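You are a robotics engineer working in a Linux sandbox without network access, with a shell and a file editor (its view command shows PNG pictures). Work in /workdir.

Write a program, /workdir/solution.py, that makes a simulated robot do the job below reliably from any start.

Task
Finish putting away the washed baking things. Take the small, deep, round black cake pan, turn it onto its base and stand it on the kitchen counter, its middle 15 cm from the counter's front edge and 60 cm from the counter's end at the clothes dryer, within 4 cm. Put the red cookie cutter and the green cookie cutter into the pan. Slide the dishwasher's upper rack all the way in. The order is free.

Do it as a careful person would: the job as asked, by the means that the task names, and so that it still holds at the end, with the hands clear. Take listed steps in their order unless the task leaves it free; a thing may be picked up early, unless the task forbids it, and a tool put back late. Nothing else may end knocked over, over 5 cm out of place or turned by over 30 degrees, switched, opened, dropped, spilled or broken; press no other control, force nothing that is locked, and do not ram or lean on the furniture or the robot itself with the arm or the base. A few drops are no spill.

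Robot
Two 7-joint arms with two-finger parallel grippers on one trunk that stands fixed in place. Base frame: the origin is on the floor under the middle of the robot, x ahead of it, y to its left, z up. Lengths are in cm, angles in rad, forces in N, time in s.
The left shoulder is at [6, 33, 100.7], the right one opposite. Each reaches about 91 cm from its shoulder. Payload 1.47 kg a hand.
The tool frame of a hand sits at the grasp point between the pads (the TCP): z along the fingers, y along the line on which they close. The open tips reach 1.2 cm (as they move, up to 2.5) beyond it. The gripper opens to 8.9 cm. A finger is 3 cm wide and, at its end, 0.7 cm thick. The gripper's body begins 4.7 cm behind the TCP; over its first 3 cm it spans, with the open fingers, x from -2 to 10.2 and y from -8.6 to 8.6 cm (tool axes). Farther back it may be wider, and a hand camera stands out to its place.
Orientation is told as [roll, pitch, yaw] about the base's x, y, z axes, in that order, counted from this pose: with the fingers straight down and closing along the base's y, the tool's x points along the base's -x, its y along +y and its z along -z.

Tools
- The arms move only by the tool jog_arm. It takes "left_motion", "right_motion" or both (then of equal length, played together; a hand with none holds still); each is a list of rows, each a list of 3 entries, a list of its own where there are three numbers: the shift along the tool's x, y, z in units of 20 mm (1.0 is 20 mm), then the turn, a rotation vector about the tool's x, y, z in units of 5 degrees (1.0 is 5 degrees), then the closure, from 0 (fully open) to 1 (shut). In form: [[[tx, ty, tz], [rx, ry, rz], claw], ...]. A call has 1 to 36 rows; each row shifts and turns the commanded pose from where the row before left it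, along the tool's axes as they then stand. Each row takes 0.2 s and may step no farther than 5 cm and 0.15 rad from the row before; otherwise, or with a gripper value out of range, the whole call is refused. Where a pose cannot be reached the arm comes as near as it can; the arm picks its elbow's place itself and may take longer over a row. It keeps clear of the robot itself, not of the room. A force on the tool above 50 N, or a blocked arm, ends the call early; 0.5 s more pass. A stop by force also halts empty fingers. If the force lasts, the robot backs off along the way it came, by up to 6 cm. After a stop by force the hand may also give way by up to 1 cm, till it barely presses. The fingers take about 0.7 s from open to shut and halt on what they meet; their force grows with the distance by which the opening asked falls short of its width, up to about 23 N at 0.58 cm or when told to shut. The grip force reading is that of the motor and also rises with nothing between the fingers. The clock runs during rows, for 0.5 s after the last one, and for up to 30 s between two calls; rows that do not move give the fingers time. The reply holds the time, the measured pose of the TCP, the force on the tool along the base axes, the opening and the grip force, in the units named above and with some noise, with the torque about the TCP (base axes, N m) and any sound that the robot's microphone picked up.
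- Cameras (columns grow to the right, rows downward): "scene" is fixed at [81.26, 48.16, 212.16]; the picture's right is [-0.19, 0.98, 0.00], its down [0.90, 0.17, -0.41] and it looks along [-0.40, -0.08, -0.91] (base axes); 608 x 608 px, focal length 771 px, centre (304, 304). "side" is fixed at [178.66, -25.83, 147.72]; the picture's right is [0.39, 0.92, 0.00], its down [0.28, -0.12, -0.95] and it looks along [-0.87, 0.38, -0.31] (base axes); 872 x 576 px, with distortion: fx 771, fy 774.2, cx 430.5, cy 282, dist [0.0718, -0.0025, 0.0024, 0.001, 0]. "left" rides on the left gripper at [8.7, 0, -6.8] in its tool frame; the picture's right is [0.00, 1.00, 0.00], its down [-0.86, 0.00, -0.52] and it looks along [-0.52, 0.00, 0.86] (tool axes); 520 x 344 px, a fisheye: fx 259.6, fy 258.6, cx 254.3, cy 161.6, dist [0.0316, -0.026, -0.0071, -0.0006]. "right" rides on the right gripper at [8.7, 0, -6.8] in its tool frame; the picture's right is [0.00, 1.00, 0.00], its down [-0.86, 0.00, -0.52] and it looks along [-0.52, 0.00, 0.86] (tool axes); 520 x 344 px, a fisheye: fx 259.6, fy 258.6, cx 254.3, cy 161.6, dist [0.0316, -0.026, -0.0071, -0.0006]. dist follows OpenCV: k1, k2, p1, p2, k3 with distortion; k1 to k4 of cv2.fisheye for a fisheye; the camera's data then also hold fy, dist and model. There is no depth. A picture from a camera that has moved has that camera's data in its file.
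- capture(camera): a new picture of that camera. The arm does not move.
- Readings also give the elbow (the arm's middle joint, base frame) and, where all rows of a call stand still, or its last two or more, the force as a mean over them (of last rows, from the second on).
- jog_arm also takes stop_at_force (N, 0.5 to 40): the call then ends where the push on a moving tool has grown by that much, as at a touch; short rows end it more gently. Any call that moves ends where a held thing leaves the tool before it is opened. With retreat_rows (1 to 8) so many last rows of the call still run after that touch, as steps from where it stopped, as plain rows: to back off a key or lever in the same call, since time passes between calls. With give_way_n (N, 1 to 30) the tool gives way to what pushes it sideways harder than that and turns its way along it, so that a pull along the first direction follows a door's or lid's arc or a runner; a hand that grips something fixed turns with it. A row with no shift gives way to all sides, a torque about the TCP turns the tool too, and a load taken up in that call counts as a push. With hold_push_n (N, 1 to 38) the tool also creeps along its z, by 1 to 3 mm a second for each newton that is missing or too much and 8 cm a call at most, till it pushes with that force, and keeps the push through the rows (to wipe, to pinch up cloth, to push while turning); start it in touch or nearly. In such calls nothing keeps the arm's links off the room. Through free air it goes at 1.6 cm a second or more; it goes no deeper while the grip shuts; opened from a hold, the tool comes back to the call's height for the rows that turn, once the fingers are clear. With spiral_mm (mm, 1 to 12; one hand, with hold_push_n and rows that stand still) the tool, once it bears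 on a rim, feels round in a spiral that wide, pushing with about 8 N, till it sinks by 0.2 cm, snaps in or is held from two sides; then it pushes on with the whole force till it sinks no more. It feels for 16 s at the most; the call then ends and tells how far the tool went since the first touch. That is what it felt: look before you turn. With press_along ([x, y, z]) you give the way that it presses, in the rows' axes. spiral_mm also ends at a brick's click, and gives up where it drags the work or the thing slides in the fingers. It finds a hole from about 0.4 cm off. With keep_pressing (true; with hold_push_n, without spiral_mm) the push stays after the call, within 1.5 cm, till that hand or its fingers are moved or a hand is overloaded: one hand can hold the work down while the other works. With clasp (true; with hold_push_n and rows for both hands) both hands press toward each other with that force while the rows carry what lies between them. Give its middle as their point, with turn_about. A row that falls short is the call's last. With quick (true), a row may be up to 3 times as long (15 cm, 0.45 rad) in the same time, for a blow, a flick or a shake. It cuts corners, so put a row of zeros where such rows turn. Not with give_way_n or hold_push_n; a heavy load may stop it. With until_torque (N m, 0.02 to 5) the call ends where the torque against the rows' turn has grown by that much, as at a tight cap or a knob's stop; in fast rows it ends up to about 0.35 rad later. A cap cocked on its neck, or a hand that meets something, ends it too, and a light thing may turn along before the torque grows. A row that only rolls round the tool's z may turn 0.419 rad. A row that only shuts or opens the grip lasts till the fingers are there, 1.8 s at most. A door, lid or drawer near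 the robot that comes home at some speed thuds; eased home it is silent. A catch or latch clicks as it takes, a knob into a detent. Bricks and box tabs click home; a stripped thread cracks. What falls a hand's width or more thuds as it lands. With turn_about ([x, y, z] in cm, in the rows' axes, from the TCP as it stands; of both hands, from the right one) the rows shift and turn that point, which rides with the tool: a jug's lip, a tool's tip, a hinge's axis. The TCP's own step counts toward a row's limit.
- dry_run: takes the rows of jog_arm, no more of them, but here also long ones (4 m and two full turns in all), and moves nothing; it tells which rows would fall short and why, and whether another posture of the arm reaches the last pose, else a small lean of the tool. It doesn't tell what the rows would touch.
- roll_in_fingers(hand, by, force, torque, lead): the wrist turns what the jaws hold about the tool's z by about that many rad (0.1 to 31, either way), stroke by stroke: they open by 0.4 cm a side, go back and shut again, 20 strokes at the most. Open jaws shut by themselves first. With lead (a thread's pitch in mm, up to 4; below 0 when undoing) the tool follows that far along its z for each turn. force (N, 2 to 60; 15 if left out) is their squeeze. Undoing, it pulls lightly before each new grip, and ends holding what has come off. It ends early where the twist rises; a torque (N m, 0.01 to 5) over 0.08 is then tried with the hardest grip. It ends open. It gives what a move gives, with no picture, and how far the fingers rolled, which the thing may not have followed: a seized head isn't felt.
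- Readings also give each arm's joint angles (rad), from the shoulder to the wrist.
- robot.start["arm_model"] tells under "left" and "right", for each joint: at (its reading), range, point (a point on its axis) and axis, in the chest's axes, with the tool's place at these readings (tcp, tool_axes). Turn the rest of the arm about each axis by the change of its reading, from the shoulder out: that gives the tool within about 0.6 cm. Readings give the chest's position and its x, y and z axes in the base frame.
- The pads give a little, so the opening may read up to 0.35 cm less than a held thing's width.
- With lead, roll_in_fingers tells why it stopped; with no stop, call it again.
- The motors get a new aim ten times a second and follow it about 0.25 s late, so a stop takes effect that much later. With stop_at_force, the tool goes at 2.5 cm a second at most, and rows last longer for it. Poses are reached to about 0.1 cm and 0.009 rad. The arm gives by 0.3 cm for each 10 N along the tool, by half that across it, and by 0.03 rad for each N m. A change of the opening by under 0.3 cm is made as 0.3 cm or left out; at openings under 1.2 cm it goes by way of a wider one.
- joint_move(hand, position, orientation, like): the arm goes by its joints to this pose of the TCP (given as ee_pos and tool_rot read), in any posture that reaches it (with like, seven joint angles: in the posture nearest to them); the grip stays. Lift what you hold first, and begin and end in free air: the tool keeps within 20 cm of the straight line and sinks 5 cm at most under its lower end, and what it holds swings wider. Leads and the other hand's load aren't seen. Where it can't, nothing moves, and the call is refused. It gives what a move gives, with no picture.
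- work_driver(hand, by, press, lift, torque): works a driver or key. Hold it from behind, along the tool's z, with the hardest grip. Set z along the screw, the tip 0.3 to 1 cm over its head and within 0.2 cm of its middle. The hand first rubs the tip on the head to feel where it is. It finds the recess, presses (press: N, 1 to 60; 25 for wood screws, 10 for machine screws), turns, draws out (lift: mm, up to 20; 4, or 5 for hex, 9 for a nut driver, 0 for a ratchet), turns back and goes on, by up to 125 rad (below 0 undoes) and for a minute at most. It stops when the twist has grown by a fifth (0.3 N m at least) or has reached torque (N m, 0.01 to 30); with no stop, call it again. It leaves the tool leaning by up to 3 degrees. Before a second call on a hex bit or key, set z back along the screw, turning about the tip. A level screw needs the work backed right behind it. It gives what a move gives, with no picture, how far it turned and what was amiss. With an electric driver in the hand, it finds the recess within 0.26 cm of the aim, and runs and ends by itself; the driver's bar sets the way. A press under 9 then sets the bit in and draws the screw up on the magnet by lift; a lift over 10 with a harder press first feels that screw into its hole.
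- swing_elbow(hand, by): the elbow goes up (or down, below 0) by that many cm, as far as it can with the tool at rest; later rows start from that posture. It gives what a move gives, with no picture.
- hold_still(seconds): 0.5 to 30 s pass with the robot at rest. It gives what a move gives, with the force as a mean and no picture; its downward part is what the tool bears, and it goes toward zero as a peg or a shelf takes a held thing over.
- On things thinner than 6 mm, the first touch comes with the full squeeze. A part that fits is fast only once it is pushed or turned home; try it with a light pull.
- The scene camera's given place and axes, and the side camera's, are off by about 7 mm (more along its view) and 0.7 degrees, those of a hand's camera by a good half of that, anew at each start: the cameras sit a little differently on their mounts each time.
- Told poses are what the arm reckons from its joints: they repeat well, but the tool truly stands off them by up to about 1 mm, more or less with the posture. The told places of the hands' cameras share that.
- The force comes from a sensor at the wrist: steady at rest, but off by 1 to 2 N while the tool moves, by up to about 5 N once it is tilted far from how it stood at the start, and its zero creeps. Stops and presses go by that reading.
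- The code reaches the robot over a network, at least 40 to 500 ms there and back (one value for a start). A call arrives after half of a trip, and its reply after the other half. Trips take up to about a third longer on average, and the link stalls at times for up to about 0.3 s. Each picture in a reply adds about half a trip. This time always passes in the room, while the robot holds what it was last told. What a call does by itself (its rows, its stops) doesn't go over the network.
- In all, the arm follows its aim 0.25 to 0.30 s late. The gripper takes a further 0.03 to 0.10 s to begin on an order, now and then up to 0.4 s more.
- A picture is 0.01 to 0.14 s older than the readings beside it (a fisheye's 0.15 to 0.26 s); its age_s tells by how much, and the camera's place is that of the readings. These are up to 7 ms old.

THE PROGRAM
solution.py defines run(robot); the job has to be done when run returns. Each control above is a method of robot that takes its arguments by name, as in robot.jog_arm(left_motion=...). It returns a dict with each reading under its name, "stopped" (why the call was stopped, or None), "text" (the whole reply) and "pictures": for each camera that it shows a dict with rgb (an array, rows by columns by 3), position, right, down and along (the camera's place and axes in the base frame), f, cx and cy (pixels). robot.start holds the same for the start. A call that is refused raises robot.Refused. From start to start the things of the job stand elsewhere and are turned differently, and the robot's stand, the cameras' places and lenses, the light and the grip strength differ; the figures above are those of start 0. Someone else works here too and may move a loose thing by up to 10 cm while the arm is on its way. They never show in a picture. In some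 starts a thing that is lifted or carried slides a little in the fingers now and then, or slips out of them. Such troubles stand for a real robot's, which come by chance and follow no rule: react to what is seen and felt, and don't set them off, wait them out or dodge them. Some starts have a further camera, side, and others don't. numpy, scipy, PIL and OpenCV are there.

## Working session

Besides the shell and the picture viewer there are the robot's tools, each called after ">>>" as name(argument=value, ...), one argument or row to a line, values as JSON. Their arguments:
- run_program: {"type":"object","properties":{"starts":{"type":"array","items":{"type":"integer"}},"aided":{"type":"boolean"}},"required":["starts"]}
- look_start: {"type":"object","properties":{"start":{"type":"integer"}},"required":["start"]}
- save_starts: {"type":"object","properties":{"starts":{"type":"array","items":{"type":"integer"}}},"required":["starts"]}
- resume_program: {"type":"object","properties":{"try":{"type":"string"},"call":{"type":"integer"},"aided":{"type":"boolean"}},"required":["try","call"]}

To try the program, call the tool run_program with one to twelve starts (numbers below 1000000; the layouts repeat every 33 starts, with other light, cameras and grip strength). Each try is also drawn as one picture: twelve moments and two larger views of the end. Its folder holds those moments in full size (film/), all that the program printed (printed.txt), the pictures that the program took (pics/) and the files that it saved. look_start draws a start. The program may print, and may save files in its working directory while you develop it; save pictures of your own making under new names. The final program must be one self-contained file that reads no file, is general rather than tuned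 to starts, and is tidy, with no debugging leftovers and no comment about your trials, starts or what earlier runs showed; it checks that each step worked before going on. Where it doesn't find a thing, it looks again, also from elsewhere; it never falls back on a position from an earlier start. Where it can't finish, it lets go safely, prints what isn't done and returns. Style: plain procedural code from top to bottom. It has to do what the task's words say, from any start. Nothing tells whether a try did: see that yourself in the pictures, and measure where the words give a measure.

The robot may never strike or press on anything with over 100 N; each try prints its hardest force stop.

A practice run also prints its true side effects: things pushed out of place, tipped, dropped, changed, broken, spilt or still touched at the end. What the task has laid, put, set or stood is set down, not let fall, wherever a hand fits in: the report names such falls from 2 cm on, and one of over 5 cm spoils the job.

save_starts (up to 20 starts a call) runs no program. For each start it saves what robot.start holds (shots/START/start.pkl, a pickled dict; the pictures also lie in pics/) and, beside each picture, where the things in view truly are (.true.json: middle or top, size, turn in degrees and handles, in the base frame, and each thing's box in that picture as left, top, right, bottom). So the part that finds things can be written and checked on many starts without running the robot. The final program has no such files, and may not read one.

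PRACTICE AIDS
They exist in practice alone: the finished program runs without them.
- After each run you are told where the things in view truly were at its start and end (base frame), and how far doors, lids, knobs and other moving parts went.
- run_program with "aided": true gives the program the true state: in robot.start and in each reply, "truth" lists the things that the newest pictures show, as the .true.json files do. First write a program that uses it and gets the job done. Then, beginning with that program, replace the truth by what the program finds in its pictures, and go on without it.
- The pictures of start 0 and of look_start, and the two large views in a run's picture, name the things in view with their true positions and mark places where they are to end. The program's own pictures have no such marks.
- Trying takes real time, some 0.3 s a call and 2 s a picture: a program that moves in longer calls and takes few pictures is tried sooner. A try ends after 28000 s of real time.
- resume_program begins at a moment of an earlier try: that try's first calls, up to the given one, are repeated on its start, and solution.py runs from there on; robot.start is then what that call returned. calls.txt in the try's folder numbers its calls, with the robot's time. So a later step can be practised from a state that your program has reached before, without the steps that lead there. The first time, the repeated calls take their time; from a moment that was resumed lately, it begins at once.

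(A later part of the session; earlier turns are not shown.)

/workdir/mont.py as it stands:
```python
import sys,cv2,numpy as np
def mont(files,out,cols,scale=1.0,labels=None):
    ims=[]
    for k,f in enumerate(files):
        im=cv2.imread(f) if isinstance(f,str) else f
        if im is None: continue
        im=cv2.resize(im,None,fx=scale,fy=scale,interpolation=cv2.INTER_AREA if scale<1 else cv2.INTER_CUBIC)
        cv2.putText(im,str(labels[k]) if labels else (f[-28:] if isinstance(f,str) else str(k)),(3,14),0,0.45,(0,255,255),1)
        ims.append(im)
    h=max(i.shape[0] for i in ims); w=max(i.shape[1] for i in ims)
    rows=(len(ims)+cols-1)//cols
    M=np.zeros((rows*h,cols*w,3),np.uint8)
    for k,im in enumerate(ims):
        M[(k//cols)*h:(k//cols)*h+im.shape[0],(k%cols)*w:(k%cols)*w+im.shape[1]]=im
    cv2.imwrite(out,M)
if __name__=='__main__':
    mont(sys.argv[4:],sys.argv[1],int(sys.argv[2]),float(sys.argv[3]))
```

```bash
cd /workdir && cat src/60_task.py
```

```text
# ---------------------------------------------------------------- looking round

def look_down_on(target, distance, purpose, wish=lambda axes: 0.0):
    """Takes a hand's camera to this distance from the target and gives its picture. The wish adds to a view's cost."""
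    options = []
    for yaw in range(0, 360, 30):
        for lean in (17, 0, 34, -17, 51):
            axes = upright(yaw, lean)
            place = target - axes @ (distance * SIGHT + CAMERA)
            options.append((((lean - 17) / 14) ** 2 + wish(axes), [(place, axes)], None))
    hand, _ = go_to_best(options, CUTTER_GAP, room_boxes() + pan_boxes(), purpose)
    return look(hand)


def wide_along_counter(axes):
    return 8 * axes[1, 1] ** 2


def aslant_across_rack(axes):
    return 25 * abs(0.55 - (axes @ SIGHT)[0])


def find_room():
    """Sets the room's frame by the counter's front edge and by its end at the dryer."""
    headings, distances = np.arange(-180, 180, 0.75), np.arange(20, 90, 0.5)
    pictures = [prepared(state["robot"].start["pictures"][camera], camera) for camera in ("scene", *HANDS)]
    edge = find_front_edge(pictures, headings, distances)
    if edge is None:
        for hand in HANDS:
            glide(hand, [(tool_pose(hand)[0] + 10 * Z, tool_pose(hand)[1] @ turn(Z, 30))])
        edge = find_front_edge([look(camera) for camera in ("scene", *HANDS)], headings, distances)
    if edge is None:
        raise Trouble("the counter's front edge is not to be seen")
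    move_room(turn(Z, edge[0]) @ Y * edge[1], edge[0])
    debug('room')

    for along in (-28, -48, -8, -68):
        picture = look_down_on(on_counter([along, 0]), 46, "a view of the counter's end", wide_along_counter)
        end = find_counter_end(picture)
        if end is not None:
            move_room([end + GOAL_FROM_END, 0], 0)
            state["end_found"] = True
            break
    else:
        raise Trouble("the counter's end is not to be seen")
    debug('room')
    for hand in HANDS:
        choose_rest(hand)

    pictures = [picture, look_down_on(on_counter([22, 2]), 40, "a view of the counter", wide_along_counter)]
    edge = find_front_edge(pictures, np.arange(-3, 3, 0.2), np.arange(-4, 4, 0.2))
    if edge is not None:
        move_room([0, edge[1]], edge[0])
        end = find_counter_end(picture)
        move_room([0 if end is None else end + GOAL_FROM_END, 0], 0)
    debug('room')
    note_cutters(pictures[1])


def note_cutters(picture):
    """Notes the cutters that show and gives their colours. The far scene camera corrects no known place by a little."""
    slack = 0 if picture["camera"] in HANDS else 3.5
    seen = []
    for colour in COLOURS:
        xy = spot_cutter(picture, colour)
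        if xy is not None:
            seen.append(colour)
            if np.linalg.norm(xy - state["cutters"].get(colour, np.inf)) > slack:
                state["cutters"][colour] = xy
    return seen


def find_cutter(colour):
    """Looks for a cutter with the scene camera, then from over several parts of the counter."""
    for hand in HANDS:
        park(hand)
    if colour in note_cutters(look("scene")):
        return
    for xy in LOOKOUTS:
        if colour in note_cutters(look_down_on(on_counter(xy), 36, "a view of the counter", wide_along_counter)):
            return
    raise Trouble(f"the {colour} cutter is not to be seen")


def pan_in_rack(pictures):
    spots = grid(np.arange(RACK_SIDES[0] + 3, RACK_SIDES[1] - 2, 1.5), np.arange(-22, -3, 1.5), RACK_FLOOR + PAN_RIM)
    pan, score = search_pan(pictures, spots.reshape(-1, 3), np.column_stack([circle(18), np.zeros(18)]))
    debug('pan in rack', pan[0].round(2), pan[1].round(2), round(score, 2))
    return pan if score > 0.6 else None


def pan_on_counter(picture):
    spots = grid(np.arange(-14, 30, 0.8), np.arange(2, 32, 0.8), COUNTER_Z + PAN_DEPTH / 2)
    pan, score = search_pan([picture], spots.reshape(-1, 3), Z[None])
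    debug('pan on counter', pan[0].round(2), round(score, 2))
    return pan if score > 0.4 else None


def find_pan():
    """Looks for the pan in the rack and on the counter."""
    for hand in HANDS:
        park(hand)
    scene = look("scene")
    note_cutters(scene)
    guess = pan_in_rack([scene])
    middle = np.array([np.mean(RACK_SIDES), RACK_OUT / 2, RACK_FLOOR + PAN_RIM])
    picture = look_down_on(guess[0] if guess else middle, 40, "a view of the rack", aslant_across_rack)
    state["pan"] = pan_in_rack([picture]) or guess
    for xy in LOOKOUTS:
        if state["pan"] is None:
            state["to_check"] = np.array(xy)
            check_counter()
    if state["pan"] is None:
        raise Trouble("the pan is not to be seen")


def check_counter():
    """Looks down on the part of the counter that was worked at, and notes the pan and the cutters."""
    xy = state["to_check"]
    picture = look_down_on(on_counter(xy), 32, "a view of the counter")
    state["to_check"] = None
    if state["pan"] is None or is_standing():
        state["pan"] = pan_on_counter(picture)
    seen = note_cutters(picture)
    for colour in set(state["cutters"]) - set(seen):
        if np.linalg.norm(state["cutters"][colour] - xy) < PAN_RIM:
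            del state["cutters"][colour]


# ---------------------------------------------------------------- holding and letting go

def finger_points(opening):
    """Points along the fingers' outer edges and along the lower edge of the gripper's body, in the tool's frame."""
    back = np.linspace(0, 6, 11)
    wide = opening / 2 + np.interp(back, [0, 3, 4.4, 6], [0.7, 1.0, 1.6, 2.6])
    edges = [np.column_stack([np.full(11, x), side * wide, tip_length(opening) - back])
             for x in (-1.4, 0, 1.4) for side in (-1, 1)]
    return np.concatenate(edges + [grid([-2.2], np.linspace(-5, 5, 11), -4.7)[0]])


def finger_room(pose, opening, colour=None):
    """The fingers' least distance from the pan's wall and from what else is on the counter, but for this cutter."""
    points = pose[0] + finger_points(opening) @ pose[1].T
    room = min(box_distance(points, box).min() for box in FURNITURE[1:] + cutter_boxes(colour))
    if colour and is_standing():
        off_wall = np.linalg.norm(points[:, :2] - state["pan"][0][:2], axis=1) - (PAN_RIM + PAN_BASE) / 2
        room = min(room, np.hypot(off_wall, np.maximum(0, points[:, 2] - COUNTER_Z - PAN_DEPTH)).min() - 0.3)
    return room


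def holds(hand):
    return state["opening"][hand] == 0 and gap(hand) > 0.15


def begin_work(hand):
    """Notes the hand's pose as the start of its trail, which is the way back if the step fails."""
    state["working"], state["trail"] = hand, [tool_pose(hand)]


def carry(hand, poses, pace):
    """Moves a held thing through the poses and checks that it is still there."""
    for pose in poses:
        state["trail"].append(tool_pose(hand))
        glide(hand, [pose], pace)
    if not holds(hand):
        raise Trouble(f"the {hand} hand has lost its hold")


def let_go():
    """After a failed step: puts what the working hand still holds back where it was, and takes the hand away."""
    hand, state["working"] = state["working"], None
    if hand is None:
        return
    start, *carried_from = state["trail"]
    if state["opening"][hand] == 0:
        grip(hand, 0)
    if carried_from and not holds(hand):
        start = shifted(tool_pose(hand), 7 * Z)
    elif carried_from:
        jog(hand, rows_through(hand, carried_from[:0:-1], 0, 1.5))
        touch(hand, carried_from[0], 5)
    if holds(hand):
        grip(hand, min(gap(hand) + 1.8, FULL_GAP))
    jog(hand, rows_through(hand, [start], state["opening"][hand], 1.5))


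def free_spot(near, radius, keep_off):
    """The nearest place on the open counter where a thing of this radius is well clear of the boxes."""
    spots = grid(np.arange(-12, 28.0), np.arange(radius + 4, 26), COUNTER_Z + 0.5).reshape(-1, 3)
    room = np.min([box_distance(spots, box) for box in FURNITURE[1:] + keep_off], 0) - radius
    return spots[np.argmin(np.linalg.norm(spots[:, :2] - near, axis=1) + 5 * np.maximum(0, 4.5 - room)), :2]


# ---------------------------------------------------------------- the pan

def is_standing():
    return state["pan"] is not None and state["pan"][0][2] > COUNTER_Z


def is_at_goal():
    return is_standing() and np.linalg.norm(state["pan"][0][:2] - GOAL) < 1.8


def is_in_pan(colour):
    return (is_standing() and colour in state["cutters"]
            and np.linalg.norm(state["cutters"][colour] - state["pan"][0][:2]) < PAN_BASE - 0.5)


def in_the_way():
    """The cutters that lie where the pan is to stand."""
    return [colour for colour, xy in state["cutters"].items()
            if np.linalg.norm(xy - GOAL) < PAN_RIM + CUTTER_REACH + 1.2 and not is_in_pan(colour)]


def carried(pose, pan, target, spin=0.0):
    """The tool's pose that brings the pan, held at this pose, level to the target, spun by so many degrees."""
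    centre, axis = pan
    level = turn(Z, spin) @ Rotation.align_vectors([Z], [axis])[0].as_matrix()
    return target + level @ (pose[0] - centre), level @ pose[1]


def rim_grip(pan, radial, slant, side):
    """The pose that pinches the pan's wall in this direction, slanted within the wall's plane."""
    centre, axis = pan
    radial = frame(axis, radial)[:, 0]
    wall = unit((PAN_BASE - PAN_RIM) * radial - PAN_DEPTH * axis)
    axes = frame(wall, side * np.cross(radial, axis)) @ turn(Y, side * slant)
    rim = centre + axis * PAN_DEPTH / 2 + radial * (PAN_RIM - 0.1)
    corner = 1.3 * np.cos(np.radians(slant)) + 1.4 * abs(np.sin(np.radians(slant)))
    return rim + wall * (3.1 - corner) - 1.2 * axes[:, 2], axes


def pan_way(pan, grasp, spin, xy):
    """Poses from the grasp on: lifted, level above the counter's height, over the place xy and on it."""
    centre, goal = pan[0], on_counter(xy, PAN_DEPTH / 2)
    if centre[2] > COUNTER_Z:
        lift, level = 3, centre + 3 * Z
    else:
        lift, level = RACK_TOP + PAN_RIM + 1 - centre[2], np.array([centre[0] - 22, min(centre[1], -12), goal[2] + 5])
    return [shifted(grasp, lift * Z), carried(grasp, pan, level),
            carried(grasp, pan, goal + 3 * Z, spin), carried(grasp, pan, goal, spin)]


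def stand_pan():
    """Pinches the pan's wall, turns the pan onto its base and stands it at the goal."""
    pan = state["pan"]
    on_edge = pan[1][2] < 0.5
    options = []
    for clock in range(-30, 46, 15) if on_edge else range(0, 360, 30):
        radial = turn(pan[1], clock) @ (Z if on_edge else X)
        for slant in (0, -15, 15, -30, 30, -45):
            for side in (-1, 1):
                grasp = rim_grip(pan, radial, slant, side)
                cost = (slant / 25) ** 2 + on_edge * (clock / 50) ** 2 + 3 * max(0, 1 - finger_room(grasp, RIM_GAP))
                options += [(cost + abs(spin) / 100, [shifted(grasp, -9 * grasp[1][:, 2]), grasp, *pan_way(pan, grasp, spin, GOAL)],
                             (radial, slant, side, spin)) for spin in (0, -30, 30)]
    hand, (radial, slant, side, spin) = go_to_best(options, RIM_GAP, room_boxes(), "the pan")

    inside = [colour for colour in COLOURS if is_in_pan(colour)]
    state.update(pan=None, to_check=None if on_edge else pan[0][:2])
    seen, score = fit_pan([look(hand)], pan, [1.5, 1.5, 0.7 * on_edge], 0.06 * on_edge)
    debug('pan close', seen[0].round(2), seen[1].round(3), round(score, 2))
    if score < 0.45 or np.linalg.norm(seen[0] - pan[0]) > 3.5:
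        raise Trouble("the pan is not where it was")
    pan = seen
    grasp = rim_grip(pan, radial, slant, side)
    begin_work(hand)
    glide(hand, [shifted(grasp, -5 * grasp[1][:, 2])])
    if touch(hand, grasp, 4) and np.linalg.norm(tool_pose(hand)[0] - grasp[0]) > 1.0:
        raise Trouble("the fingers met something on their way over the pan's wall")
    grip(hand, 0)
    if not 0.15 < gap(hand) < 1.2:
        raise Trouble("the fingers did not close on the pan's wall")
    for colour in inside:
        del state["cutters"][colour]
    lifted, level, _, _ = pan_way(pan, grasp, spin, GOAL)
    carry(hand, [lifted], 1.2)
    debug_shot(hand)
    carry(hand, [level], 2)

    if on_edge:
        note_cutters(look("scene"))
    xy = free_spot(GOAL, PAN_RIM, cutter_boxes()) if in_the_way() else GOAL
    _, _, over, down = pan_way(pan, grasp, spin, xy)
    state["to_check"] = xy
    carry(hand, [over], 2)
    debug_shot(hand)
    state["trail"].append(over)
    if not touch(hand, shifted(down, -2.5 * Z), 4, 0.3):
        raise Trouble("the pan did not meet the counter")
    debug('set down', (tool_pose(hand)[0] - down[0]).round(2))
    grip(hand, 2.4)
    state.update(pan=(on_counter(xy, PAN_DEPTH / 2), Z), working=None)
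    back = shifted(tool_pose(hand), -4 * down[1][:, 2])
    glide(hand, [back, shifted(back, 6 * Z)], 1.5)


# ---------------------------------------------------------------- the cutters

def cutter_pose(axes, lean, xy, height):
    """The pose with these axes that has a cutter, taken at this lean, at xy with its lowest corner at this height."""
    level = upright(0, lean).T
    up, tip = level[:, 2], tip_length(CUTTER_WIDTH)
    grasped = np.array([-1.0 * np.clip(up[0] / 0.4, -1, 1), 0, tip])
    foot = grasped - up * (grasped[0] * up[0] + 1.35 * abs(up[0]) + 0.2)
    place = on_counter(xy, height) - axes @ foot
    return place + Z * CUTTER_WIDTH / 2 * abs((axes @ level[:, 0])[2]), axes


def grasp_options(colour, yaws, leans):
    """Ways to take a cutter between the fingers, as (cost, pose, yaw, lean)."""
    options = []
    for yaw in yaws:
        for lean in leans:
            pose = cutter_pose(upright(yaw, lean), lean, state["cutters"][colour], 0)
            room = finger_room(pose, CUTTER_GAP, colour)
            if room > 0.1:
                options.append(((lean / 18) ** 2 + 2 * max(0, 1.8 - room), pose, yaw, lean))
    return options


def close_on_cutter(hand, pose):
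    """Lowers the open fingers round a cutter and shuts them, rising as their tips swing down."""
    half_shut = CUTTER_GAP - 1.4
    low = shifted(pose, (tip_length(CUTTER_WIDTH) - tip_length(half_shut)) * pose[1][:, 2])
    if touch(hand, low, 4) and tool_pose(hand)[0][2] > low[0][2] + 0.4:
        raise Trouble("a finger came down on something")
    grip(hand, half_shut)
    glide(hand, [pose], 0.5)
    grip(hand, 0)
    if not CUTTER_WIDTH - 1 < gap(hand) < 2 * CUTTER_REACH + 0.4:
        raise Trouble("the fingers did not close on the cutter")


def take_cutter(colour, toward):
    """Grips a cutter so that it can be carried toward this place. Gives the hand and the grip's yaw and lean."""
    xy = state["cutters"][colour]
    options = []
    for cost, pose, yaw, lean in grasp_options(colour, range(0, 360, 15), (0, -15, 15, -30, 30, -42, 42)):
        for spin in (0, -40, 40):
            there = cutter_pose(upright(yaw + spin, lean), lean, toward, 6)
            options.append((cost + abs(spin) / 200, [shifted(pose, -9 * pose[1][:, 2]), pose, shifted(pose, 5 * Z), there], (yaw, lean)))
    boxes = room_boxes() + pan_boxes()
    hand, (yaw, lean) = go_to_best(options, CUTTER_GAP, boxes, f"the {colour} cutter")
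    if colour not in note_cutters(look(hand)):
        del state["cutters"][colour]
    if (colour not in state["cutters"] or np.linalg.norm(state["cutters"][colour] - xy) > 3
            or not grasp_options(colour, [yaw], [lean])):
        raise Trouble(f"the {colour} cutter is not where it was")

    pose = cutter_pose(upright(yaw, lean), lean, state["cutters"][colour], 0)
    begin_work(hand)
    glide(hand, [shifted(pose, 2 * Z)])
    close_on_cutter(hand, pose)

    # A grip from corner to corner may twist out, so the fingers try other directions.
    tried = [yaw]
    while gap(hand) > CUTTER_WIDTH + 0.6 and len(tried) < 4:
        options = []
        for cost, turned, new_yaw, _ in grasp_options(colour, tried[0] + np.arange(-67.5, 68, 7.5), [lean]):
            news = min(abs((new_yaw - old + 45) % 90 - 45) for old in tried)
            if news > 14:
                poses = [shifted(pose, 2 * Z), shifted(turned, 2 * Z), turned, shifted(turned, 5 * Z)]
                options.append((cost - news / 6 + abs(new_yaw - yaw) / 100, poses, new_yaw))
        ways = plan([hand], options, CUTTER_GAP, boxes, from_here=True)
        if not ways:
            break
        (*above, pose, _), yaw = ways[0][3:]
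        tried.append(yaw)
        grip(hand, CUTTER_GAP)
        glide(hand, above, 2)
        close_on_cutter(hand, pose)
    debug('grip', colour, tried, gap(hand))
    return hand, yaw, lean


def spots_in_pan(colour):
    """Places on the pan's floor for a cutter: across from the other one if that is there."""
    centre = state["pan"][0][:2]
    taken = [state["cutters"][name] for name in COLOURS if name != colour and is_in_pan(name)]
    ways = circle(12)
    if taken:
        ways = np.array([(turn(Z, angle) @ unit([*(centre - taken[0]), 1e-6]))[:2] for angle in (0, -12, 12)])
    return centre + 3.5 * ways


def move_cutter(colour, spots):
    """Takes a cutter and sets it down on whichever of these spots suits the arm best."""
    hand, yaw, lean = take_cutter(colour, np.mean(spots, 0))
    start = state["cutters"].pop(colour)
    height = PAN_DEPTH + 0.9 if is_standing() else 3.2
    lifted, opening = shifted(tool_pose(hand), height * Z), min(gap(hand) + 1.0, FULL_GAP)
    options = []
    for xy in spots:
        for spin in range(-165, 166, 15):
            for tilt in {0, min(abs(lean), 12), min(abs(lean), 24)}:
                axes = upright(yaw + spin, lean - tilt * np.sign(lean))
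                over, down = cutter_pose(axes, lean, xy, height), cutter_pose(axes, lean, xy, 0.3)
                room = min(finger_room(shifted(down, rise * Z), opening, colour) for rise in (0, 2))
                options.append((abs(spin) / 90 + (tilt / 15) ** 2 + 8 * max(0, 1 - room), [lifted, over, down], xy))
    ways = plan([hand], sorted(options, key=lambda option: option[0])[:200], opening, room_boxes(), from_here=True)
    if not ways:
        state["cutters"][colour] = start
        raise Trouble(f"the {hand} arm has no clear way with the {colour} cutter")
    (_, over, down), xy = ways[0][3:]
    debug('drop', round(ways[0][0], 2), xy.round(1), down[1][:, 2].round(2), down[1][:, 1].round(2))
    state["to_check"] = np.mean(spots, 0)
    carry(hand, [lifted, over], 2)
    debug_shot(hand)
    state["trail"].append(over)
    touch(hand, shifted(down, -1.0 * Z), 3)
    debug('set down', (tool_pose(hand)[0] - down[0]).round(2))
    if not holds(hand) or tool_pose(hand)[0][2] > down[0][2] + CUTTER_HEIGHT + 0.6:
        raise Trouble(f"the {colour} cutter did not come down where it should")
    glide(hand, [shifted(tool_pose(hand), 0.15 * Z)], 0.5)
    grip(hand, opening)
    state["cutters"][colour] = xy
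    glide(hand, [shifted(over, 3 * Z)], 1.5)
    state["working"] = None


def clear_goal(colour):
    goal_box = (GOAL[0], GOAL[0], GOAL[1], GOAL[1], COUNTER_Z, COUNTER_Z + PAN_DEPTH, PAN_RIM)
    spot = free_spot(state["cutters"][colour], CUTTER_REACH, [goal_box] + pan_boxes() + cutter_boxes(colour))
    move_cutter(colour, [spot])


def fill_pan(colour):
    move_cutter(colour, spots_in_pan(colour))


# ---------------------------------------------------------------- the rack

def rack_pose(along, axes, y):
    """The pose that has the shut finger tips at the height of the rack's top wire."""
    return np.array([along, y, RACK_TOP]) - tip_length(0) * axes[:, 2], axes


def push_rack():
    """Pushes the rack's top wire with the shut finger tips, and eases it home until its stop is felt."""
    options = []
    for along in np.linspace(RACK_SIDES[0] + 10, RACK_SIDES[1] - 10, 5):
        for yaw in (0, -20, 20):
            for roll in (0, -30, 30):
                axes = frame(turn(Z, yaw) @ turn(X, -10) @ Y, -Z) @ turn(Z, roll)
                cost = abs(yaw) / 15 + abs(roll) / 30 + abs(along - np.mean(RACK_SIDES)) / 20
                options.append((cost, [rack_pose(along, axes, y) for y in (RACK_OUT - 4, RACK_SHUT)], (along, axes)))
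    hand, place = go_to_best(options, 0, FURNITURE + pan_boxes(), "the rack")
    state["to_check"] = state["pan"][0][:2]
    glide(hand, [rack_pose(*place, RACK_OUT - 4)], 1)
    begin_work(hand)
    if not touch(hand, rack_pose(*place, RACK_SHUT + 2), 3):
        raise Trouble("the fingers did not meet the rack")
    debug_shot(hand)
    near_home = rack_pose(*place, RACK_SHUT - 2.5)
    left = near_home[0][1] - tool_pose(hand)[0][1]
    if left > 3 and (touch(hand, shifted(near_home, (3 - left) * Y), 38) or touch(hand, near_home, 15, 0.5)):
        raise Trouble("the rack met something on its way in")
    felt = touch(hand, rack_pose(*place, RACK_SHUT + 2.5), 10, 0.06)
    debug('rack', (tool_pose(hand)[0] + tip_length(0) * place[1][:, 2]).round(2))
    if not felt or tool_pose(hand)[0][1] < near_home[0][1] + 0.5:
        raise Trouble("the rack did not come home")
    state["rack_shut"] = True
    glide(hand, [rack_pose(*place, RACK_SHUT - 18)])
    state["working"] = None


# ---------------------------------------------------------------- the job

def not_done():
    parts = [] if is_at_goal() else ["the pan does not stand at its place"]
    parts += [f"the {colour} cutter is not in the pan" for colour in COLOURS if not is_in_pan(colour)]
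    return parts + ([] if state["rack_shut"] else ["the upper rack is not in"])


def open_steps():
    """The steps that are left and can be taken now, in their order, each as a function with its arguments."""
    cutters = state["cutters"]
    steps = [(check_counter,)] if state["to_check"] is not None else []
    if state["pan"] is None:
        return steps + [(find_pan,)]
    steps += [(find_cutter, colour) for colour in COLOURS if colour not in cutters]
    if not is_at_goal():
        steps += [(clear_goal, colour) for colour in in_the_way()] + [(stand_pan,)]
    if is_standing():
        nearest_first = sorted(cutters, key=lambda colour: np.linalg.norm(cutters[colour] - GOAL))
        steps += [(fill_pan, colour) for colour in nearest_first if not is_in_pan(colour)]
        steps += [] if state["rack_shut"] else [(push_rack,)]
    return steps


def run(robot):
    arms = {hand: {key: np.array(value, float) for key, value in robot.start["arm_model"][hand].items()} for hand in HANDS}
    state.update(robot=robot, reading=robot.start, arms=arms, origin=np.zeros(3), axes=np.eye(3), mounts={},
                 opening=dict.fromkeys(HANDS, FULL_GAP), end_found=False, rack_shut=False, pan=None, cutters={},
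                 working=None, to_check=None)
    state["rest"] = {hand: joints(hand) for hand in HANDS}
    failed = []
    try:
        find_room()
        for _ in range(MOST_STEPS):
            steps = [step for step in open_steps() if failed.count(step) < MOST_FAILURES]
            if not steps:
                break
            action, *arguments = steps[0]
            try:
                action(*arguments)
            except Trouble as trouble:
                print("Trouble:", trouble)
                failed.append(steps[0])
                let_go()
        for hand in HANDS:
            park(hand)
    except Trouble as trouble:
        print("Trouble:", trouble)
    print("Not done: " + "; ".join(not_done()) if not_done() else "Done.")
```

```bash
cd /workdir && sed -n '200,330p' runs/012_start5/log.txt | sed 's/stops so far.*//' | grep -v '^swing' | cut -c1-210; cat build.py; cat inject.py; cat src/90_debug.py
```

```text
cutter red 0.88 [23.4 12.4] 
cutter green 0.34 [15.2 21.2] 
shot 20 scene [('cake ', [0.2, 14.7, 93.1], 0, -166.0), ('cooki', [23.5, 12.0, 91.6], 0, -140.0), ('cooki', [15.2, 20.9, 91.6], 0, 128.0)]
cutter red 0.83 [24.4 11.4] 
cutter green 0.84 [16.  20.2] 
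plan the green cutter left 2.3 1 [ 14.9  18.2 102.5] [ 0.13  0.22 -0.97] [0.48 0.84 0.26] (240, 15) cpu=55
jog left 2 {} t=282.8 p=[ 14.85  18.23 102.44] F=[0.1 0.1 0.7] M=[-0.04  0.03  0.  ] w=8.4 g=0.0 stop= 
shot 21 left [('cake ', [0.2, 14.7, 93.1], 0, -166.0), ('cooki', [23.5, 12.0, 91.6], 0, -140.0), ('cooki', [15.2, 20.9, 91.6], 0, 128.0)]
cutter red 0.8 [23.4 12.4] 
cutter green 0.67 [15.2 21.2] 
jog left 3 {} t=284.3 p=[15.19 21.22 95.83] F=[0.1 0.7 0.9] M=[-0.09  0.03 -0.01] w=8.4 g=0.2 stop= 
jog left 7 {'stop_at_force': 4} t=286.3 p=[15.28 21.31 93.27] F=[-0.1  0.2  0.6] M=[-0.04 -0.01 -0.01] w=8.4 g=0.1 stop= 
jog left 2 {} t=287.6 p=[15.28 21.33 93.3 ] F=[-0.1  0.1  0.6] M=[-0.03 -0.01 -0.01] w=7.0 g=0.0 stop= 
jog left 1 {} t=288.4 p=[15.25 21.24 93.71] F=[-0.3  0.4  0.1] M=[-0.07 -0.04 -0.01] w=7.0 g=0.1 stop= 
jog left 2 {} t=289.9 p=[15.25 21.27 93.87] F=[-0.6  0.1  2.6] M=[-0.09 -0.12 -0.02] w=5.37 g=27.5 stop= 
grip green [240] 5.37 
drop 0.65 [-1.7 11.9] [ 0.03  0.05 -1.  ] [ 0.87 -0.5   0.  ] 
jog left 3 {} t=292.2 p=[15.21 21.3  98.87] F=[-0.1  0.3  0.5] M=[-0.06 -0.   -0.03] w=5.37 g=27.6 stop= 
jog left 10 {} t=295.4 p=[-1.31 12.27 99.22] F=[-0.1  0.2  0.2] M=[-0.02 -0.01  0.  ] w=4.79 g=27.6 stop= 
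shot 22 left [('cake ', [0.2, 14.7, 93.1], 0, -166.0), ('cooki', [23.5, 12.0, 91.6], 0, -140.0), ('cooki', [-2.3, 10.6, 97.1], 12, 104.0)]
jog left 15 {'stop_at_force': 3} t=297.5 p=[-1.36 12.31 97.5 ] F=[-0.4  0.4  0.1] M=[-0.05 -0.06 -0.01] w=4.79 g=27.7 stop=stopped in row 7 (left hand): the force on the tool changed by as much as was asked; th
set down [ 0.01 -0.08  3.01] 
Trouble: the green cutter did not come down where it should
jog left 2 {} t=298.5 p=[-1.36 12.31 97.51] F=[-0.2  0.4  0. ] M=[-0.05 -0.05 -0.01] w=4.79 g=27.9 stop= 
jog left 15 {} t=302.1 p=[15.23 21.28 98.89] F=[-0.1  0.2  0.4] M=[-0.04 -0.   -0.02] w=4.79 g=27.6 stop= 
jog left 13 {'stop_at_force': 5} t=305.6 p=[15.25 21.3  94.12] F=[-0.5  0.5  1. ] M=[-0.11 -0.05 -0.03] w=4.79 g=28.0 stop=stopped in row 13 (left hand): the force on the tool changed by as much as was asked; t
jog left 2 {} t=307.0 p=[15.25 21.3  94.12] F=[-0.3  0.7  0.3] M=[-0.11 -0.04 -0.03] w=6.6 g=0.0 stop= 
jog left 6 {} t=308.9 p=[ 14.84  18.25 102.38] F=[-0.   0.6 -0.1] M=[-0.06  0.01 -0.02] w=6.6 g=0.0 stop= 
plan a view of the counter left 0.28 1 [ -3.1   9.4 113.9] [ 0.15  0.25 -0.96] [0.48 0.83 0.29] None cpu=56
jog left 2 {} t=314.8 p=[ -3.15   9.38 113.97] F=[0.1 0.5 0.2] M=[-0.05  0.01 -0.02] w=8.4 g=0.0 stop= 
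shot 23 left [('cake ', [0.2, 14.7, 93.1], 0, -166.0), ('cooki', [23.5, 12.0, 91.6], 0, -140.0), ('cooki', [14.5, 19.9, 91.6], 0, 104.0)]
pan on counter [8.000e-02 1.488e+01 9.310e+01] 1.56 
cutter red 0.88 [23.4 12.4] 
cutter green 0.48 [14.4 20.2] 
plan the green cutter left 1.79 1 [ 12.8  18.6 102.5] [ 0.18  0.18 -0.97] [0.68 0.68 0.26] (225, 15) cpu=63
jog left 2 {} t=325.5 p=[ 12.82  18.55 102.52] F=[-0.4  0.5  0.5] M=[-0.08 -0.04 -0.03] w=8.4 g=0.1 stop= 
shot 24 left [('cake ', [0.2, 14.7, 93.1], 0, -166.0), ('cooki', [23.5, 12.0, 91.6], 0, -140.0), ('cooki', [14.5, 19.9, 91.6], 0, 104.0)]
cutter red 0.8 [23.4 12.2] 
cutter green 0.68 [14.6 20.2] 
jog left 3 {} t=327.0 p=[14.58 20.28 95.75] F=[-0.1  0.6  0.8] M=[-0.09 -0.01 -0.03] w=8.4 g=0.1 stop= 
jog left 7 {'stop_at_force': 4} t=329.0 p=[14.69 20.29 93.28] F=[-0.   0.3  0.5] M=[-0.02  0.02  0.  ] w=8.4 g=0.0 stop= 
jog left 2 {} t=330.3 p=[14.71 20.36 93.28] F=[0.1 0.2 0.4] M=[-0.04  0.02 -0.01] w=7.0 g=0.1 stop= 
jog left 2 {} t=331.4 p=[14.68 20.16 93.74] F=[0.3 0.8 0.3] M=[-0.1   0.04 -0.02] w=7.0 g=0.1 stop= 
jog left 2 {} t=333.4 p=[14.65 20.2  93.77] F=[0.1 0.7 0.2] M=[-0.08  0.01 -0.03] w=4.79 g=27.5 stop= 
grip green [225] 4.79 
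drop 0.82 [-3.  13.1] [ 0.05  0.03 -1.  ] [ 0.5  -0.87  0.  ] 
jog left 3 {} t=335.4 p=[14.61 20.16 98.84] F=[-0.2  0.4  0.1] M=[-0.04 -0.03 -0.02] w=4.79 g=27.9 stop= 
jog left 10 {} t=338.1 p=[-2.48 13.53 99.26] F=[0.1 0.4 0.2] M=[-0.04  0.02  0.  ] w=4.79 g=27.7 stop= 
shot 25 left [('cake ', [0.2, 14.7, 93.1], 0, -166.0), ('cooki', [23.5, 12.0, 91.6], 0, -140.0), ('cooki', [-3.6, 12.8, 97.3], 12, 75.0)]
jog left 15 {'stop_at_force': 3} t=341.8 p=[-2.33 13.39 94.41] F=[-0.3  0.1  1.1] M=[ 0.01 -0.02  0.  ] w=4.79 g=27.3 stop=stopped in row 15 (left hand): the force on the tool changed by as much as was asked; t
set down [ 0.09 -0.04 -0.08] 
jog left 1 {} t=342.7 p=[-2.33 13.38 94.55] F=[-0.2  0.4  0.4] M=[-0.05 -0.04 -0.01] w=4.79 g=28.2 stop= 
jog left 2 {} t=343.9 p=[-2.33 13.38 94.58] F=[-0.3  0.4  0.5] M=[-0.05 -0.04 -0.02] w=5.81 g=0.1 stop= 
jog left 6 {} t=345.7 p=[ -2.49  13.48 102.3 ] F=[0.1 0.1 0.1] M=[0.01 0.02 0.  ] w=5.81 g=0.2 stop= 
plan a view of the counter left 0.06 1 [ -5.4  11.7 113.9] [ 0.25  0.15 -0.96] [0.83 0.48 0.29] None cpu=64
jog left 2 {} t=348.8 p=[ -5.48  11.69 113.95] F=[0.1 0.1 0.4] M=[-0.01  0.03 -0.01] w=8.4 g=0.1 stop= 
shot 26 left [('cake ', [0.2, 14.7, 93.1], 0, -166.0), ('cooki', [23.5, 12.0, 91.6], 0, -140.0), ('cooki', [-3.4, 12.7, 92.0], 0, 74.0)]
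pan on counter [ 0.29 14.86 93.1 ] 1.45 
cutter red 0.0 [-25.  -5.] 
cutter green 0.49 [-3.2 13.2] 
plan the red cutter left 2.19 1 [ 22.3  10.2 102.5] [ 0.13  0.22 -0.97] [0.48 0.84 0.26] (240, 15) cpu=71
jog left 2 {} t=361.0 p=[ 22.25  10.23 102.41] F=[0.2 0.4 0.4] M=[-0.04  0.01  0.  ] w=8.4 g=0.0 stop= 
shot 27 left [('cake ', [0.2, 14.7, 93.1], 0, -166.0), ('cooki', [23.5, 12.0, 91.6], 0, -140.0), ('cooki', [-3.4, 12.7, 92.0], 0, 74.0)]
cutter red 0.73 [23.6 12.2] 
cutter green 0.56 [-3.8 13. ] 
jog left 3 {} t=362.8 p=[23.62 12.18 95.78] F=[-0.4  0.1  0.5] M=[-0.01 -0.04 -0.02] w=8.4 g=0.1 stop= 
jog left 7 {'stop_at_force': 4} t=364.9 p=[23.66 12.28 93.34] F=[0.4 0.4 0.2] M=[-0.04  0.04  0.  ] w=8.4 g=0.0 stop= 
jog left 2 {} t=366.1 p=[23.71 12.37 93.35] F=[0.2 0.2 0. ] M=[-0.    0.01  0.  ] w=7.0 g=0.1 stop= 
jog left 1 {} t=366.9 p=[23.61 12.14 93.77] F=[0.  0.  0.1] M=[ 0.01 -0.01 -0.01] w=7.0 g=0.1 stop= 
jog left 2 {} t=368.4 p=[23.6  12.17 93.87] F=[0.6 0.4 2.4] M=[ 0.04  0.03 -0.02] w=5.2 g=27.9 stop= 
grip red [240] 5.2 
drop 3.28 [ 3.7 15.7] [-0.05 -0.01 -1.  ] [-0.26  0.97  0.  ] 
jog left 3 {} t=370.2 p=[23.58 12.24 98.87] F=[-0.   0.1  0.2] M=[-0.01 -0.01 -0.01] w=5.2 g=28.0 stop= 
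jog left 24 {} t=375.7 p=[ 3.06 15.52 99.41] F=[-0.2  0.4  0.5] M=[-0.01 -0.04  0.02] w=5.2 g=27.3 stop= 
shot 28 left [('cake ', [0.2, 14.7, 93.1], 0, -166.0), ('cooki', [4.4, 16.0, 97.4], 12, -21.0), ('cooki', [-3.4, 12.7, 92.0], 0, 74.0)]
jog left 15 {'stop_at_force': 3} t=379.1 p=[ 3.12 15.46 95.09] F=[-0.2  0.2  0.7] M=[-0.04 -0.01  0.  ] w=5.13 g=25.5 stop=stopped in row 13 (left hand): the force on the tool changed by as much as was asked; t
set down [ 0.01 -0.06  0.6 ] 
jog left 1 {} t=379.9 p=[ 3.12 15.46 95.18] F=[0.1 0.2 0.2] M=[-0.02 -0.01  0.  ] w=5.07 g=24.5 stop= 
jog left 2 {} t=381.1 p=[ 3.12 15.46 95.18] F=[0.1 0.1 0.3] M=[-0.01  0.01  0.  ] w=6.15 g=0.2 stop= 
jog left 5 {} t=382.8 p=[  3.08  15.54 102.3 ] F=[0.5 0.5 0. ] M=[-0.06  0.07  0.01] w=6.15 g=0.1 stop= 
plan a view of the counter left 0.32 1 [  6.6  10.8 113.9] [-0.15  0.25 -0.96] [-0.48  0.83  0.29] None cpu=72
jog left 2 {} t=387.6 p=[  6.63  10.82 113.97] F=[0.3 0.4 0.6] M=[-0.08  0.02  0.  ] w=8.36 g=0.1 stop= 
shot 29 left [('cake ', [0.3, 14.7, 93.1], 0, -166.0), ('cooki', [4.3, 15.8, 92.0], 0, -33.0), ('cooki', [-3.3, 12.8, 92.0], 0, 73.0)]
pan on counter [-9.000e-02  1.475e+01  9.310e+01] 1.4 
cutter red 0.75 [ 4. 16.] 
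cutter green 0.69 [-3.6 13. ] 
plan the rack right 2.11 1 [ 38.5 -34.4  76.4] [ 0.    0.98 -0.17] [ 0.   -0.17 -0.98] None cpu=73
jog right 2 {} t=400.7 p=[ 38.5  -34.39  76.46] F=[0.4 0.1 0.4] M=[-0.04  0.01  0.03] w=0.0 g=22.9 stop= 
jog right 1 {} t=401.5 p=[ 38.5  -34.41  76.37] F=[-0.1  0.2  0.4] M=[-0.06 -0.   -0.03] w=0.0 g=22.8 stop= 
jog right 108 {'stop_at_force': 3} t=405.3 p=[ 38.5  -28.88  76.45] F=[ 0.2 -0.4  0.9] M=[-0.06  0.01 -0.01] w=0.0 g=22.7 stop=stopped in row 16 (right hand): the force on the tool changed by as much as was ask
shot 30 right [('cake ', [0.3, 14.7, 93.1], 0, -166.0), ('cooki', [4.3, 15.8, 92.0], 0, -33.0), ('cooki', [-3.3, 12.8, 92.0], 0, 73.0)]
jog right 8 {'stop_at_force': 38} t=407.7 p=[ 38.49 -26.76  76.47] F=[ -3.5 -16.4  10. ] M=[0.1  0.06 0.12] w=0.0 g=23.1 stop= 
jog right 62 {'stop_at_force': 15} t=415.5 p=[38.35 -8.78 76.45] F=[ -4.6 -16.5   7. ] M=[-0.01  0.08  0.09] w=0.0 g=22.2 stop= 
jog right 62 {'stop_at_force': 15} t=421.4 p=[38.28  4.28 76.47] F=[ -5.2 -15.7   5.2] M=[-0.08  0.06  0.1 ] w=0.0 g=21.4 stop= 
jog right 81 {'stop_at_force': 10} t=429.2 p=[38.28  6.56 76.46] F=[ -6.  -16.3   4.9] M=[-0.03  0.04  0.11] w=0.0 g=22.2 stop= 
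jog right 81 {'stop_at_force': 10} t=432.7 p=[38.21  7.06 76.32] F=[-0.1 -0.6  0.7] M=[-0.07 -0.01 -0.05] w=0.0 g=21.7 stop=stopped in row 15 (right hand): the force on the tool changed by as much as was asked;
rack [38.21  9.45 75.9 ] 
jog right 7 {} t=434.7 p=[ 38.48 -11.32  76.54] F=[-0.2  0.1  0.5] M=[-0.06  0.01 -0.03] w=0.0 g=23.0 stop= 
plan a view of the counter left 0.46 1 [  3.1   9.2 113.9] [-0.15  0.25 -0.96] [-0.48  0.83  0.29] None cpu=74
jog left 2 {} t=445.2 p=[  3.12   9.24 113.91] F=[0.6 0.2 0.4] M=[-0.02  0.08  0.01] w=8.36 g=0.0 stop= 
shot 31 left [('cake ', [0.3, 14.7, 93.1], 0, -166.0), ('cooki', [4.3, 15.8, 92.0], 0, -33.0), ('cooki', [-3.3, 12.8, 92.0], 0, 73.0)]
pan on counter [-7.000e-02  1.474e+01  9.310e+01] 1.37 
cutter red 0.81 [ 4. 16.] 
cutter green 0.6 [-3.6 13. ] 
import sys,re,glob
parts=[open(f).read() for f in sorted(glob.glob('/workdir/src/[1-8]*.py'))]
s=''.join(parts)
if len(sys.argv)>1 and sys.argv[1]=='final':
    s=''.join(l for l in s.splitlines(True) if not re.match(r"\s*(debug\(|debug_shot\(|state\['dbg|state\.setdefault\('dbg)",l))
    assert 'debug' not in s and 'dbg' not in s
else: s+=open('/workdir/src/90_debug.py').read()
open('/workdir/solution.py','w').write(s)


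FAULTS = {(32, 22, 117): ('pan', 0, 0.3), (36, 16, 123): ('pan', 0, 0.95), (40, 23, 116): ('pan', 1, 0.5), (35, 18, 120): ('pan', 2, 0.1), (34, 20, 122): ('pan', 2, 0.7), (37, 13, 115): ('cutter', 1, 0.6)}
_glide, _carry = glide, carry


def carry(hand, poses, pace):
    state['carrying'] = True
    try:
        _carry(hand, poses, pace)
    finally:
        state['carrying'] = False


def glide(hand, poses, pace=3.0):
    fault = FAULTS.get(tuple(round(x) for x in state['robot'].start['left_ee_pos']))
    kind = 'pan' if gap(hand) < 2 else 'cutter'
    if state.get('carrying') and fault and kind == fault[0] and not state.get('faulted') and len(state['trail']) - 2 == fault[1]:
        state['faulted'] = True
        rows = rows_through(hand, poses, 0, pace)
        jog(hand, rows[:max(1, int(len(rows) * fault[2]))])
        grip(hand, gap(hand) + 2.5)
        state['robot'].hold_still(seconds=1.5)
        grip(hand, 0)
        raise Trouble('injected ' + str(fault))
    _glide(hand, poses, pace)


import pickle, time
_t0 = time.process_time()
_print = print


def log(*a):
    with open('log.txt', 'a') as f:
        _print(*a, file=f)


def print(*a):
    _print(*a)
    log(*a)


def debug(*a):
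    r = state["reading"]
    extra = ''
    if a[0] in ('jog', 'swing'):
        h = a[1]
        extra = f"t={r['clock']} p={tool_pose(h)[0].round(2)} F={np.round(np.array(r[h+'_wrist_force'])@state['axes'],1)} M={np.round(np.array(r[h+'_moment'])@state['axes'],2)} w={r[h+'_grip_width']} g={r[h+'_grasp_force']} stop={(r['stopped'] or '')[:110]} " + ' | '.join(l for l in r['text'].split('\n') if not any(l.startswith(k) for k in ('clock', 'left_', 'right_', 'chest', 'left joints', 'right joints', 'truth', 'stopped')))[:200]
    if a[0] == 'room':
        extra = f"origin {state['origin'].round(2)} heading {np.degrees(np.arctan2(state['axes'][1, 0], state['axes'][0, 0])):.2f} robot {to_room([0, 0, 0]).round(2)} mounts { {k: v.round(2).tolist() for k, v in state['mounts'].items()} }"
    if a[0] == 'plan':
        extra = f"cpu={time.process_time() - _t0:.0f}"
    log(*a, extra)


def debug_save(r, camera):
    state['n'] = state.get('n', 0) + 1
    truth = [(t['name'][:5], to_room(t['centre']).round(1).tolist(), t['tilt'], t['yaw']) for t in r.get('truth', []) if t['name'] in ('cake pan', 'cookie mold')]
    log('shot', state['n'], camera, truth)
    pickle.dump(dict(pic=r['pictures'][camera], camera=camera, truth=r.get('truth'), reading={k: v for k, v in state['reading'].items() if k != 'pictures'},
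                     origin=state['origin'], axes=state['axes'], mounts=dict(state['mounts']), pan=state['pan'], cutters=dict(state['cutters'])), open(f"shot_{state['n']:03d}.pkl", 'wb'))


def look(camera):
    r = state["robot"].capture(camera=camera)
    debug_save(r, camera)
    return prepared(r["pictures"][camera], camera)


def debug_shot(camera):
    debug_save(state["robot"].capture(camera=camera), camera)
```

```bash
cd /workdir && cat shots.py summ.py dev.py; ls runs | tail -50
```

```text
import sys,glob,pickle,numpy as np,cv2
from mont import mont
def show(run,idx=None,cols=3,scale=1.2,out='v/a.png',gain=1.0):
    ims=[];lab=[]
    for f in sorted(glob.glob(f'runs/{run}*/shot_*.pkl')):
        n=int(f[-7:-4])
        if idx and n not in idx: continue
        s=pickle.load(open(f,'rb')); im=s['pic']['rgb'][:,:,::-1]
        if im.shape[0]>400: im=cv2.resize(im,None,fx=344/im.shape[0],fy=344/im.shape[0],interpolation=cv2.INTER_AREA)
        ims.append(cv2.convertScaleAbs(im,alpha=gain)); lab.append(f'{f[5:-13]} {n} {s["camera"]}')
    mont(ims,out,cols,scale,lab)
if __name__=='__main__': show(sys.argv[1],[int(a) for a in sys.argv[2:]],gain=1.3)
import sys,glob,re
for d in sorted(glob.glob(f'/workdir/runs/{sys.argv[1]}*'),key=lambda d:int(d.split('start')[1])):
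    L=open(d+'/log.txt').read().split('\n'); out=[]
    for l in L:
        if l.startswith('room'): room=re.search(r'heading (\S+) robot (\[.*?\])',l).groups()
        elif l.startswith(('refused','Trouble','Not done','Done')): out.append(l[:170])
        elif l.startswith('grip'): out.append('g%d %s'%(l.count(',')+1,l.split()[-1]))
        elif 'heard' in l: out.append(re.search(r'heard[^|]*',l).group(0)+'@'+re.search(r't=(\S+)',l).group(1))
        elif l.startswith('rack'): out.append('rack '+l[l.index('[')+1:].split()[1])
        elif l.startswith(('pan close','pan on')): out.append('p'+l.split()[-1])
    print(d[14:],*room,'; '.join(out))
from cam import loadpic,Kof,drawbox; from mont import mont; import truth,cam,pickle,glob,sys,time
exec(''.join(open(f).read() for f in sorted(glob.glob('/workdir/src/[1-8]*.py'))))
def debug(*a): pass
def debug_shot(*a): pass
def setup(i,base=False):
    s,T=truth.load(i); o,K=Kof(i)
    state.update(reading=dict(s),origin=o,axes=K,arms={h:{k:np.array(v,float) for k,v in s['arm_model'][h].items()} for h in HANDS},mounts={},pan=None,cutters={},opening={h:8.9 for h in HANDS},end_found=True,rack_shut=False,working=None)
    state['rest']={h:joints(h) for h in HANDS}
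    if base: state.update(origin=np.zeros(3),axes=np.eye(3))
    return s,T,o,K
def loadshot(f):
    s=pickle.load(open(f,'rb')); state.setdefault('mounts',{}); state.update(reading=s['reading'],origin=s['origin'],axes=s['axes'])
    for k in ('mounts','pan','cutters'):
        if k in s: state[k]=s[k]
    return prepared(s['pic'],s['camera']),s
def drawpan(pic,pan,im=None,col=(0,255,0),sc=2,gain=1.5):
    if im is None: im=cv2.resize(cv2.convertScaleAbs(pic['rgb'][:,:,::-1],alpha=gain),None,fx=sc,fy=sc,interpolation=cv2.INTER_CUBIC)
    e,_,sh=pan_edges(pic,np.array([pan[0]]),np.array([pan[1]]))
    for r,c in e[0][sh[0]]:
        if abs(r)<2000 and abs(c)<2000: cv2.circle(im,(int((c+.5)*sc),int((r+.5)*sc)),1,col,-1)
    return im
PAN0=(np.array([46.4,-13.05,73.3]),unit([-.996,0,.087]))
003_start7
004_start1
005_start0
006_start0
007_start9
008_start1
008_start4
008_start7
009_start0
009_start10
009_start12
009_start19
009_start2
009_start29
010_start36
010_start38
010_start39
010_start41
010_start44
010_start46
010_start47
010_start48
010_start49
010_start50
011_start119
011_start120
011_start121
011_start122
011_start123
011_start124
011_start125
011_start126
012_start13
012_start15
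012_start17
012_start3
012_start5
012_start8
```

```bash
cd /workdir && for s in 8 13 15; do echo == $s; grep -v '^swing\|^jog' runs/012_start$s/log.txt | sed -n '/injected/,$p' | cut -c1-200 | head -24; done
```

```text
== 8
Trouble: injected ('pan', 1, 0.5)
shot 7 scene [('cake ', [35.4, -0.3, 67.9], 0, 177.0), ('cooki', [11.4, 23.9, 91.6], 0, 54.0), ('cooki', [7.4, 2.5, 91.6], 0, 14.0)]
cutter red 0.81 [12.  22.8] 
cutter green 0.75 [7.8 1.6] 
flip [np.float32(0.69), np.float32(0.67)] 
pan in rack [34.97 -4.98 73.29] [-0.12  0.98  0.12] 0.69 
plan a view of the rack left 6.85 1 [ 23.   -5.  102.5] [ 0.29  0.   -0.96] [-0.96  0.   -0.29] None cpu=13
shot 8 left [('cake ', [35.4, -0.3, 67.9], 0, 177.0), ('cooki', [11.4, 23.9, 91.6], 0, 54.0), ('cooki', [7.4, 2.5, 91.6], 0, 14.0)]
flip [np.float32(0.55), np.float32(0.56)] 
pan in rack [32.19 -3.77 73.35] [-0.92 -0.38 -0.06] 0.56 
Trouble: no arm has a clear way to the pan
Trouble: no arm has a clear way to the pan
Trouble: no arm has a clear way to the pan
Trouble: no arm has a clear way to the pan
Not done: the pan does not stand at its place; the red cutter is not in the pan; the green cutter is not in the pan; the upper rack is not in
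== 13
Trouble: injected ('pan', 2, 0.1)
plan a view of the counter left 0.46 1 [  3.2   9.5 113.9] [-0.15  0.25 -0.96] [-0.48  0.83  0.29] None cpu=12
shot 8 left [('cake ', [34.6, -12.0, 67.9], 0, -108.0), ('cooki', [14.2, 8.1, 91.6], 0, 54.0), ('cooki', [16.2, 22.4, 91.6], 0, -123.0)]
pan on counter [-11.82   2.59  93.1 ] 0.2 
cutter red 0.86 [14.4  8. ] 
cutter green 0.88 [16.6 22.2] 
shot 9 scene [('cake ', [34.6, -12.0, 67.9], 0, -108.0), ('cooki', [14.2, 8.1, 91.6], 0, 54.0), ('cooki', [16.2, 22.4, 91.6], 0, -123.0)]
cutter red 0.8 [13.   7.4] 
cutter green 0.81 [14.8 21.6] 
flip [np.float32(0.8), np.float32(0.78)] 
pan in rack [ 31.03 -11.86  73.26] [-0.79  0.55  0.28] 0.8 
plan a view of the rack right 6.85 1 [  8.4 -11.9  95.3] [ 0.78 -0.   -0.63] [ 0.63 -0.    0.78] None cpu=13
shot 10 right [('cake ', [34.6, -12.0, 67.9], 0, -108.0), ('cooki', [14.2, 8.1, 91.6], 0, 54.0), ('cooki', [16.2, 22.4, 91.6], 0, -123.0)]
flip [np.float32(0.62), np.float32(0.65)] 
pan in rack [ 29.79 -10.83  73.26] [-0.98 -0.04 -0.19] 0.65 
plan the pan left 7.83 1 [ 19.9 -13.4  82.2] [ 0.75  0.61 -0.26] [ 0.66 -0.62  0.43] (array([0.00718763, 0.49163146, 0.87077371]), -45, 1, 0) cpu=16
shot 11 left [('cake ', [34.6, -12.0, 67.9], 0, -108.0), ('cooki', [14.2, 8.1, 91.6], 0, 54.0), ('cooki', [16.2, 22.4, 91.6], 0, -123.0)]
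pan close [ 29.38 -12.31  71.89] [-0.964 -0.031 -0.265] 0.38 
Trouble: the pan is not where it was
shot 12 scene [('cake ', [34.6, -12.0, 67.9], 0, -108.0), ('cooki', [14.2, 8.1, 91.6], 0, 54.0), ('cooki', [16.2, 22.4, 91.6], 0, -123.0)]
cutter red 0.8 [13.   7.4] 
cutter green 0.81 [14.8 21.6] 
flip [np.float32(0.82), np.float32(0.8)] 
pan in rack [ 31.19 -11.93  73.25] [-0.86  0.44  0.27] 0.82 
== 15
Trouble: injected ('pan', 2, 0.7)
plan a view of the counter left 0.85 1 [ -6.4  15.  113.9] [ 0.29 -0.   -0.96] [ 0.96 -0.    0.29] None cpu=12
shot 8 left [('cake ', [55.4, -13.0, 67.9], 0, -104.0), ('cooki', [18.8, 7.7, 91.6], 0, 2.0), ('cooki', [24.7, 18.5, 91.6], 0, 156.0)]
pan on counter [-5.33  1.72 93.1 ] 0.14 
cutter red 0.0 [-25.  -5.] 
cutter green 0.0 [ 9.  -2.8] 
shot 9 scene [('cake ', [55.4, -13.0, 67.9], 0, -104.0), ('cooki', [18.8, 7.7, 91.6], 0, 2.0), ('cooki', [24.7, 18.5, 91.6], 0, 156.0)]
cutter red 0.74 [19.8  7.2] 
cutter green 0.76 [25.6 17.8] 
flip [np.float32(0.56), np.float32(0.51)] 
pan in rack [ 56.86 -13.42  73.27] [-0.99  0.04  0.15] 0.56 
plan a view of the rack right 6.95 1 [ 15.9 -14.   95.4] [ 0.78 -0.   -0.63] [ 0.63 -0.    0.78] None cpu=14
shot 10 right [('cake ', [55.4, -13.0, 67.9], 0, -104.0), ('cooki', [18.8, 7.7, 91.6], 0, 2.0), ('cooki', [24.7, 18.5, 91.6], 0, 156.0)]
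flip [np.float32(0.42), np.float32(0.4)] 
pan in rack [ 51.61 -12.05  73.36] [ 0.71 -0.7  -0.06] 0.42 
plan a view of the counter left 0.38 1 [  8.2   6.5 113.9] [-0.15  0.25 -0.96] [-0.48  0.83  0.29] None cpu=16
shot 11 left [('cake ', [55.4, -13.0, 67.9], 0, -104.0), ('cooki', [18.8, 7.7, 91.6], 0, 2.0), ('cooki', [24.7, 18.5, 91.6], 0, 156.0)]
pan on counter [26.72 26.14 93.1 ] 0.25 
cutter red 0.77 [18.8  7.8] 
cutter green 0.87 [24.6 18.6] 
plan a view of the counter left 0.23 1 [ 25.   -0.4 113.9] [ 0.    0.29 -0.96] [0.   0.96 0.29] None cpu=17
shot 12 left [('cake ', [55.4, -13.0, 67.9], 0, -104.0), ('cooki', [18.8, 7.7, 91.6], 0, 2.0), ('cooki', [24.7, 18.5, 91.6], 0, 156.0)]
pan on counter [25.83  8.92 93.1 ] 0.21 
cutter red 0.72 [18.8  7.8] 
```

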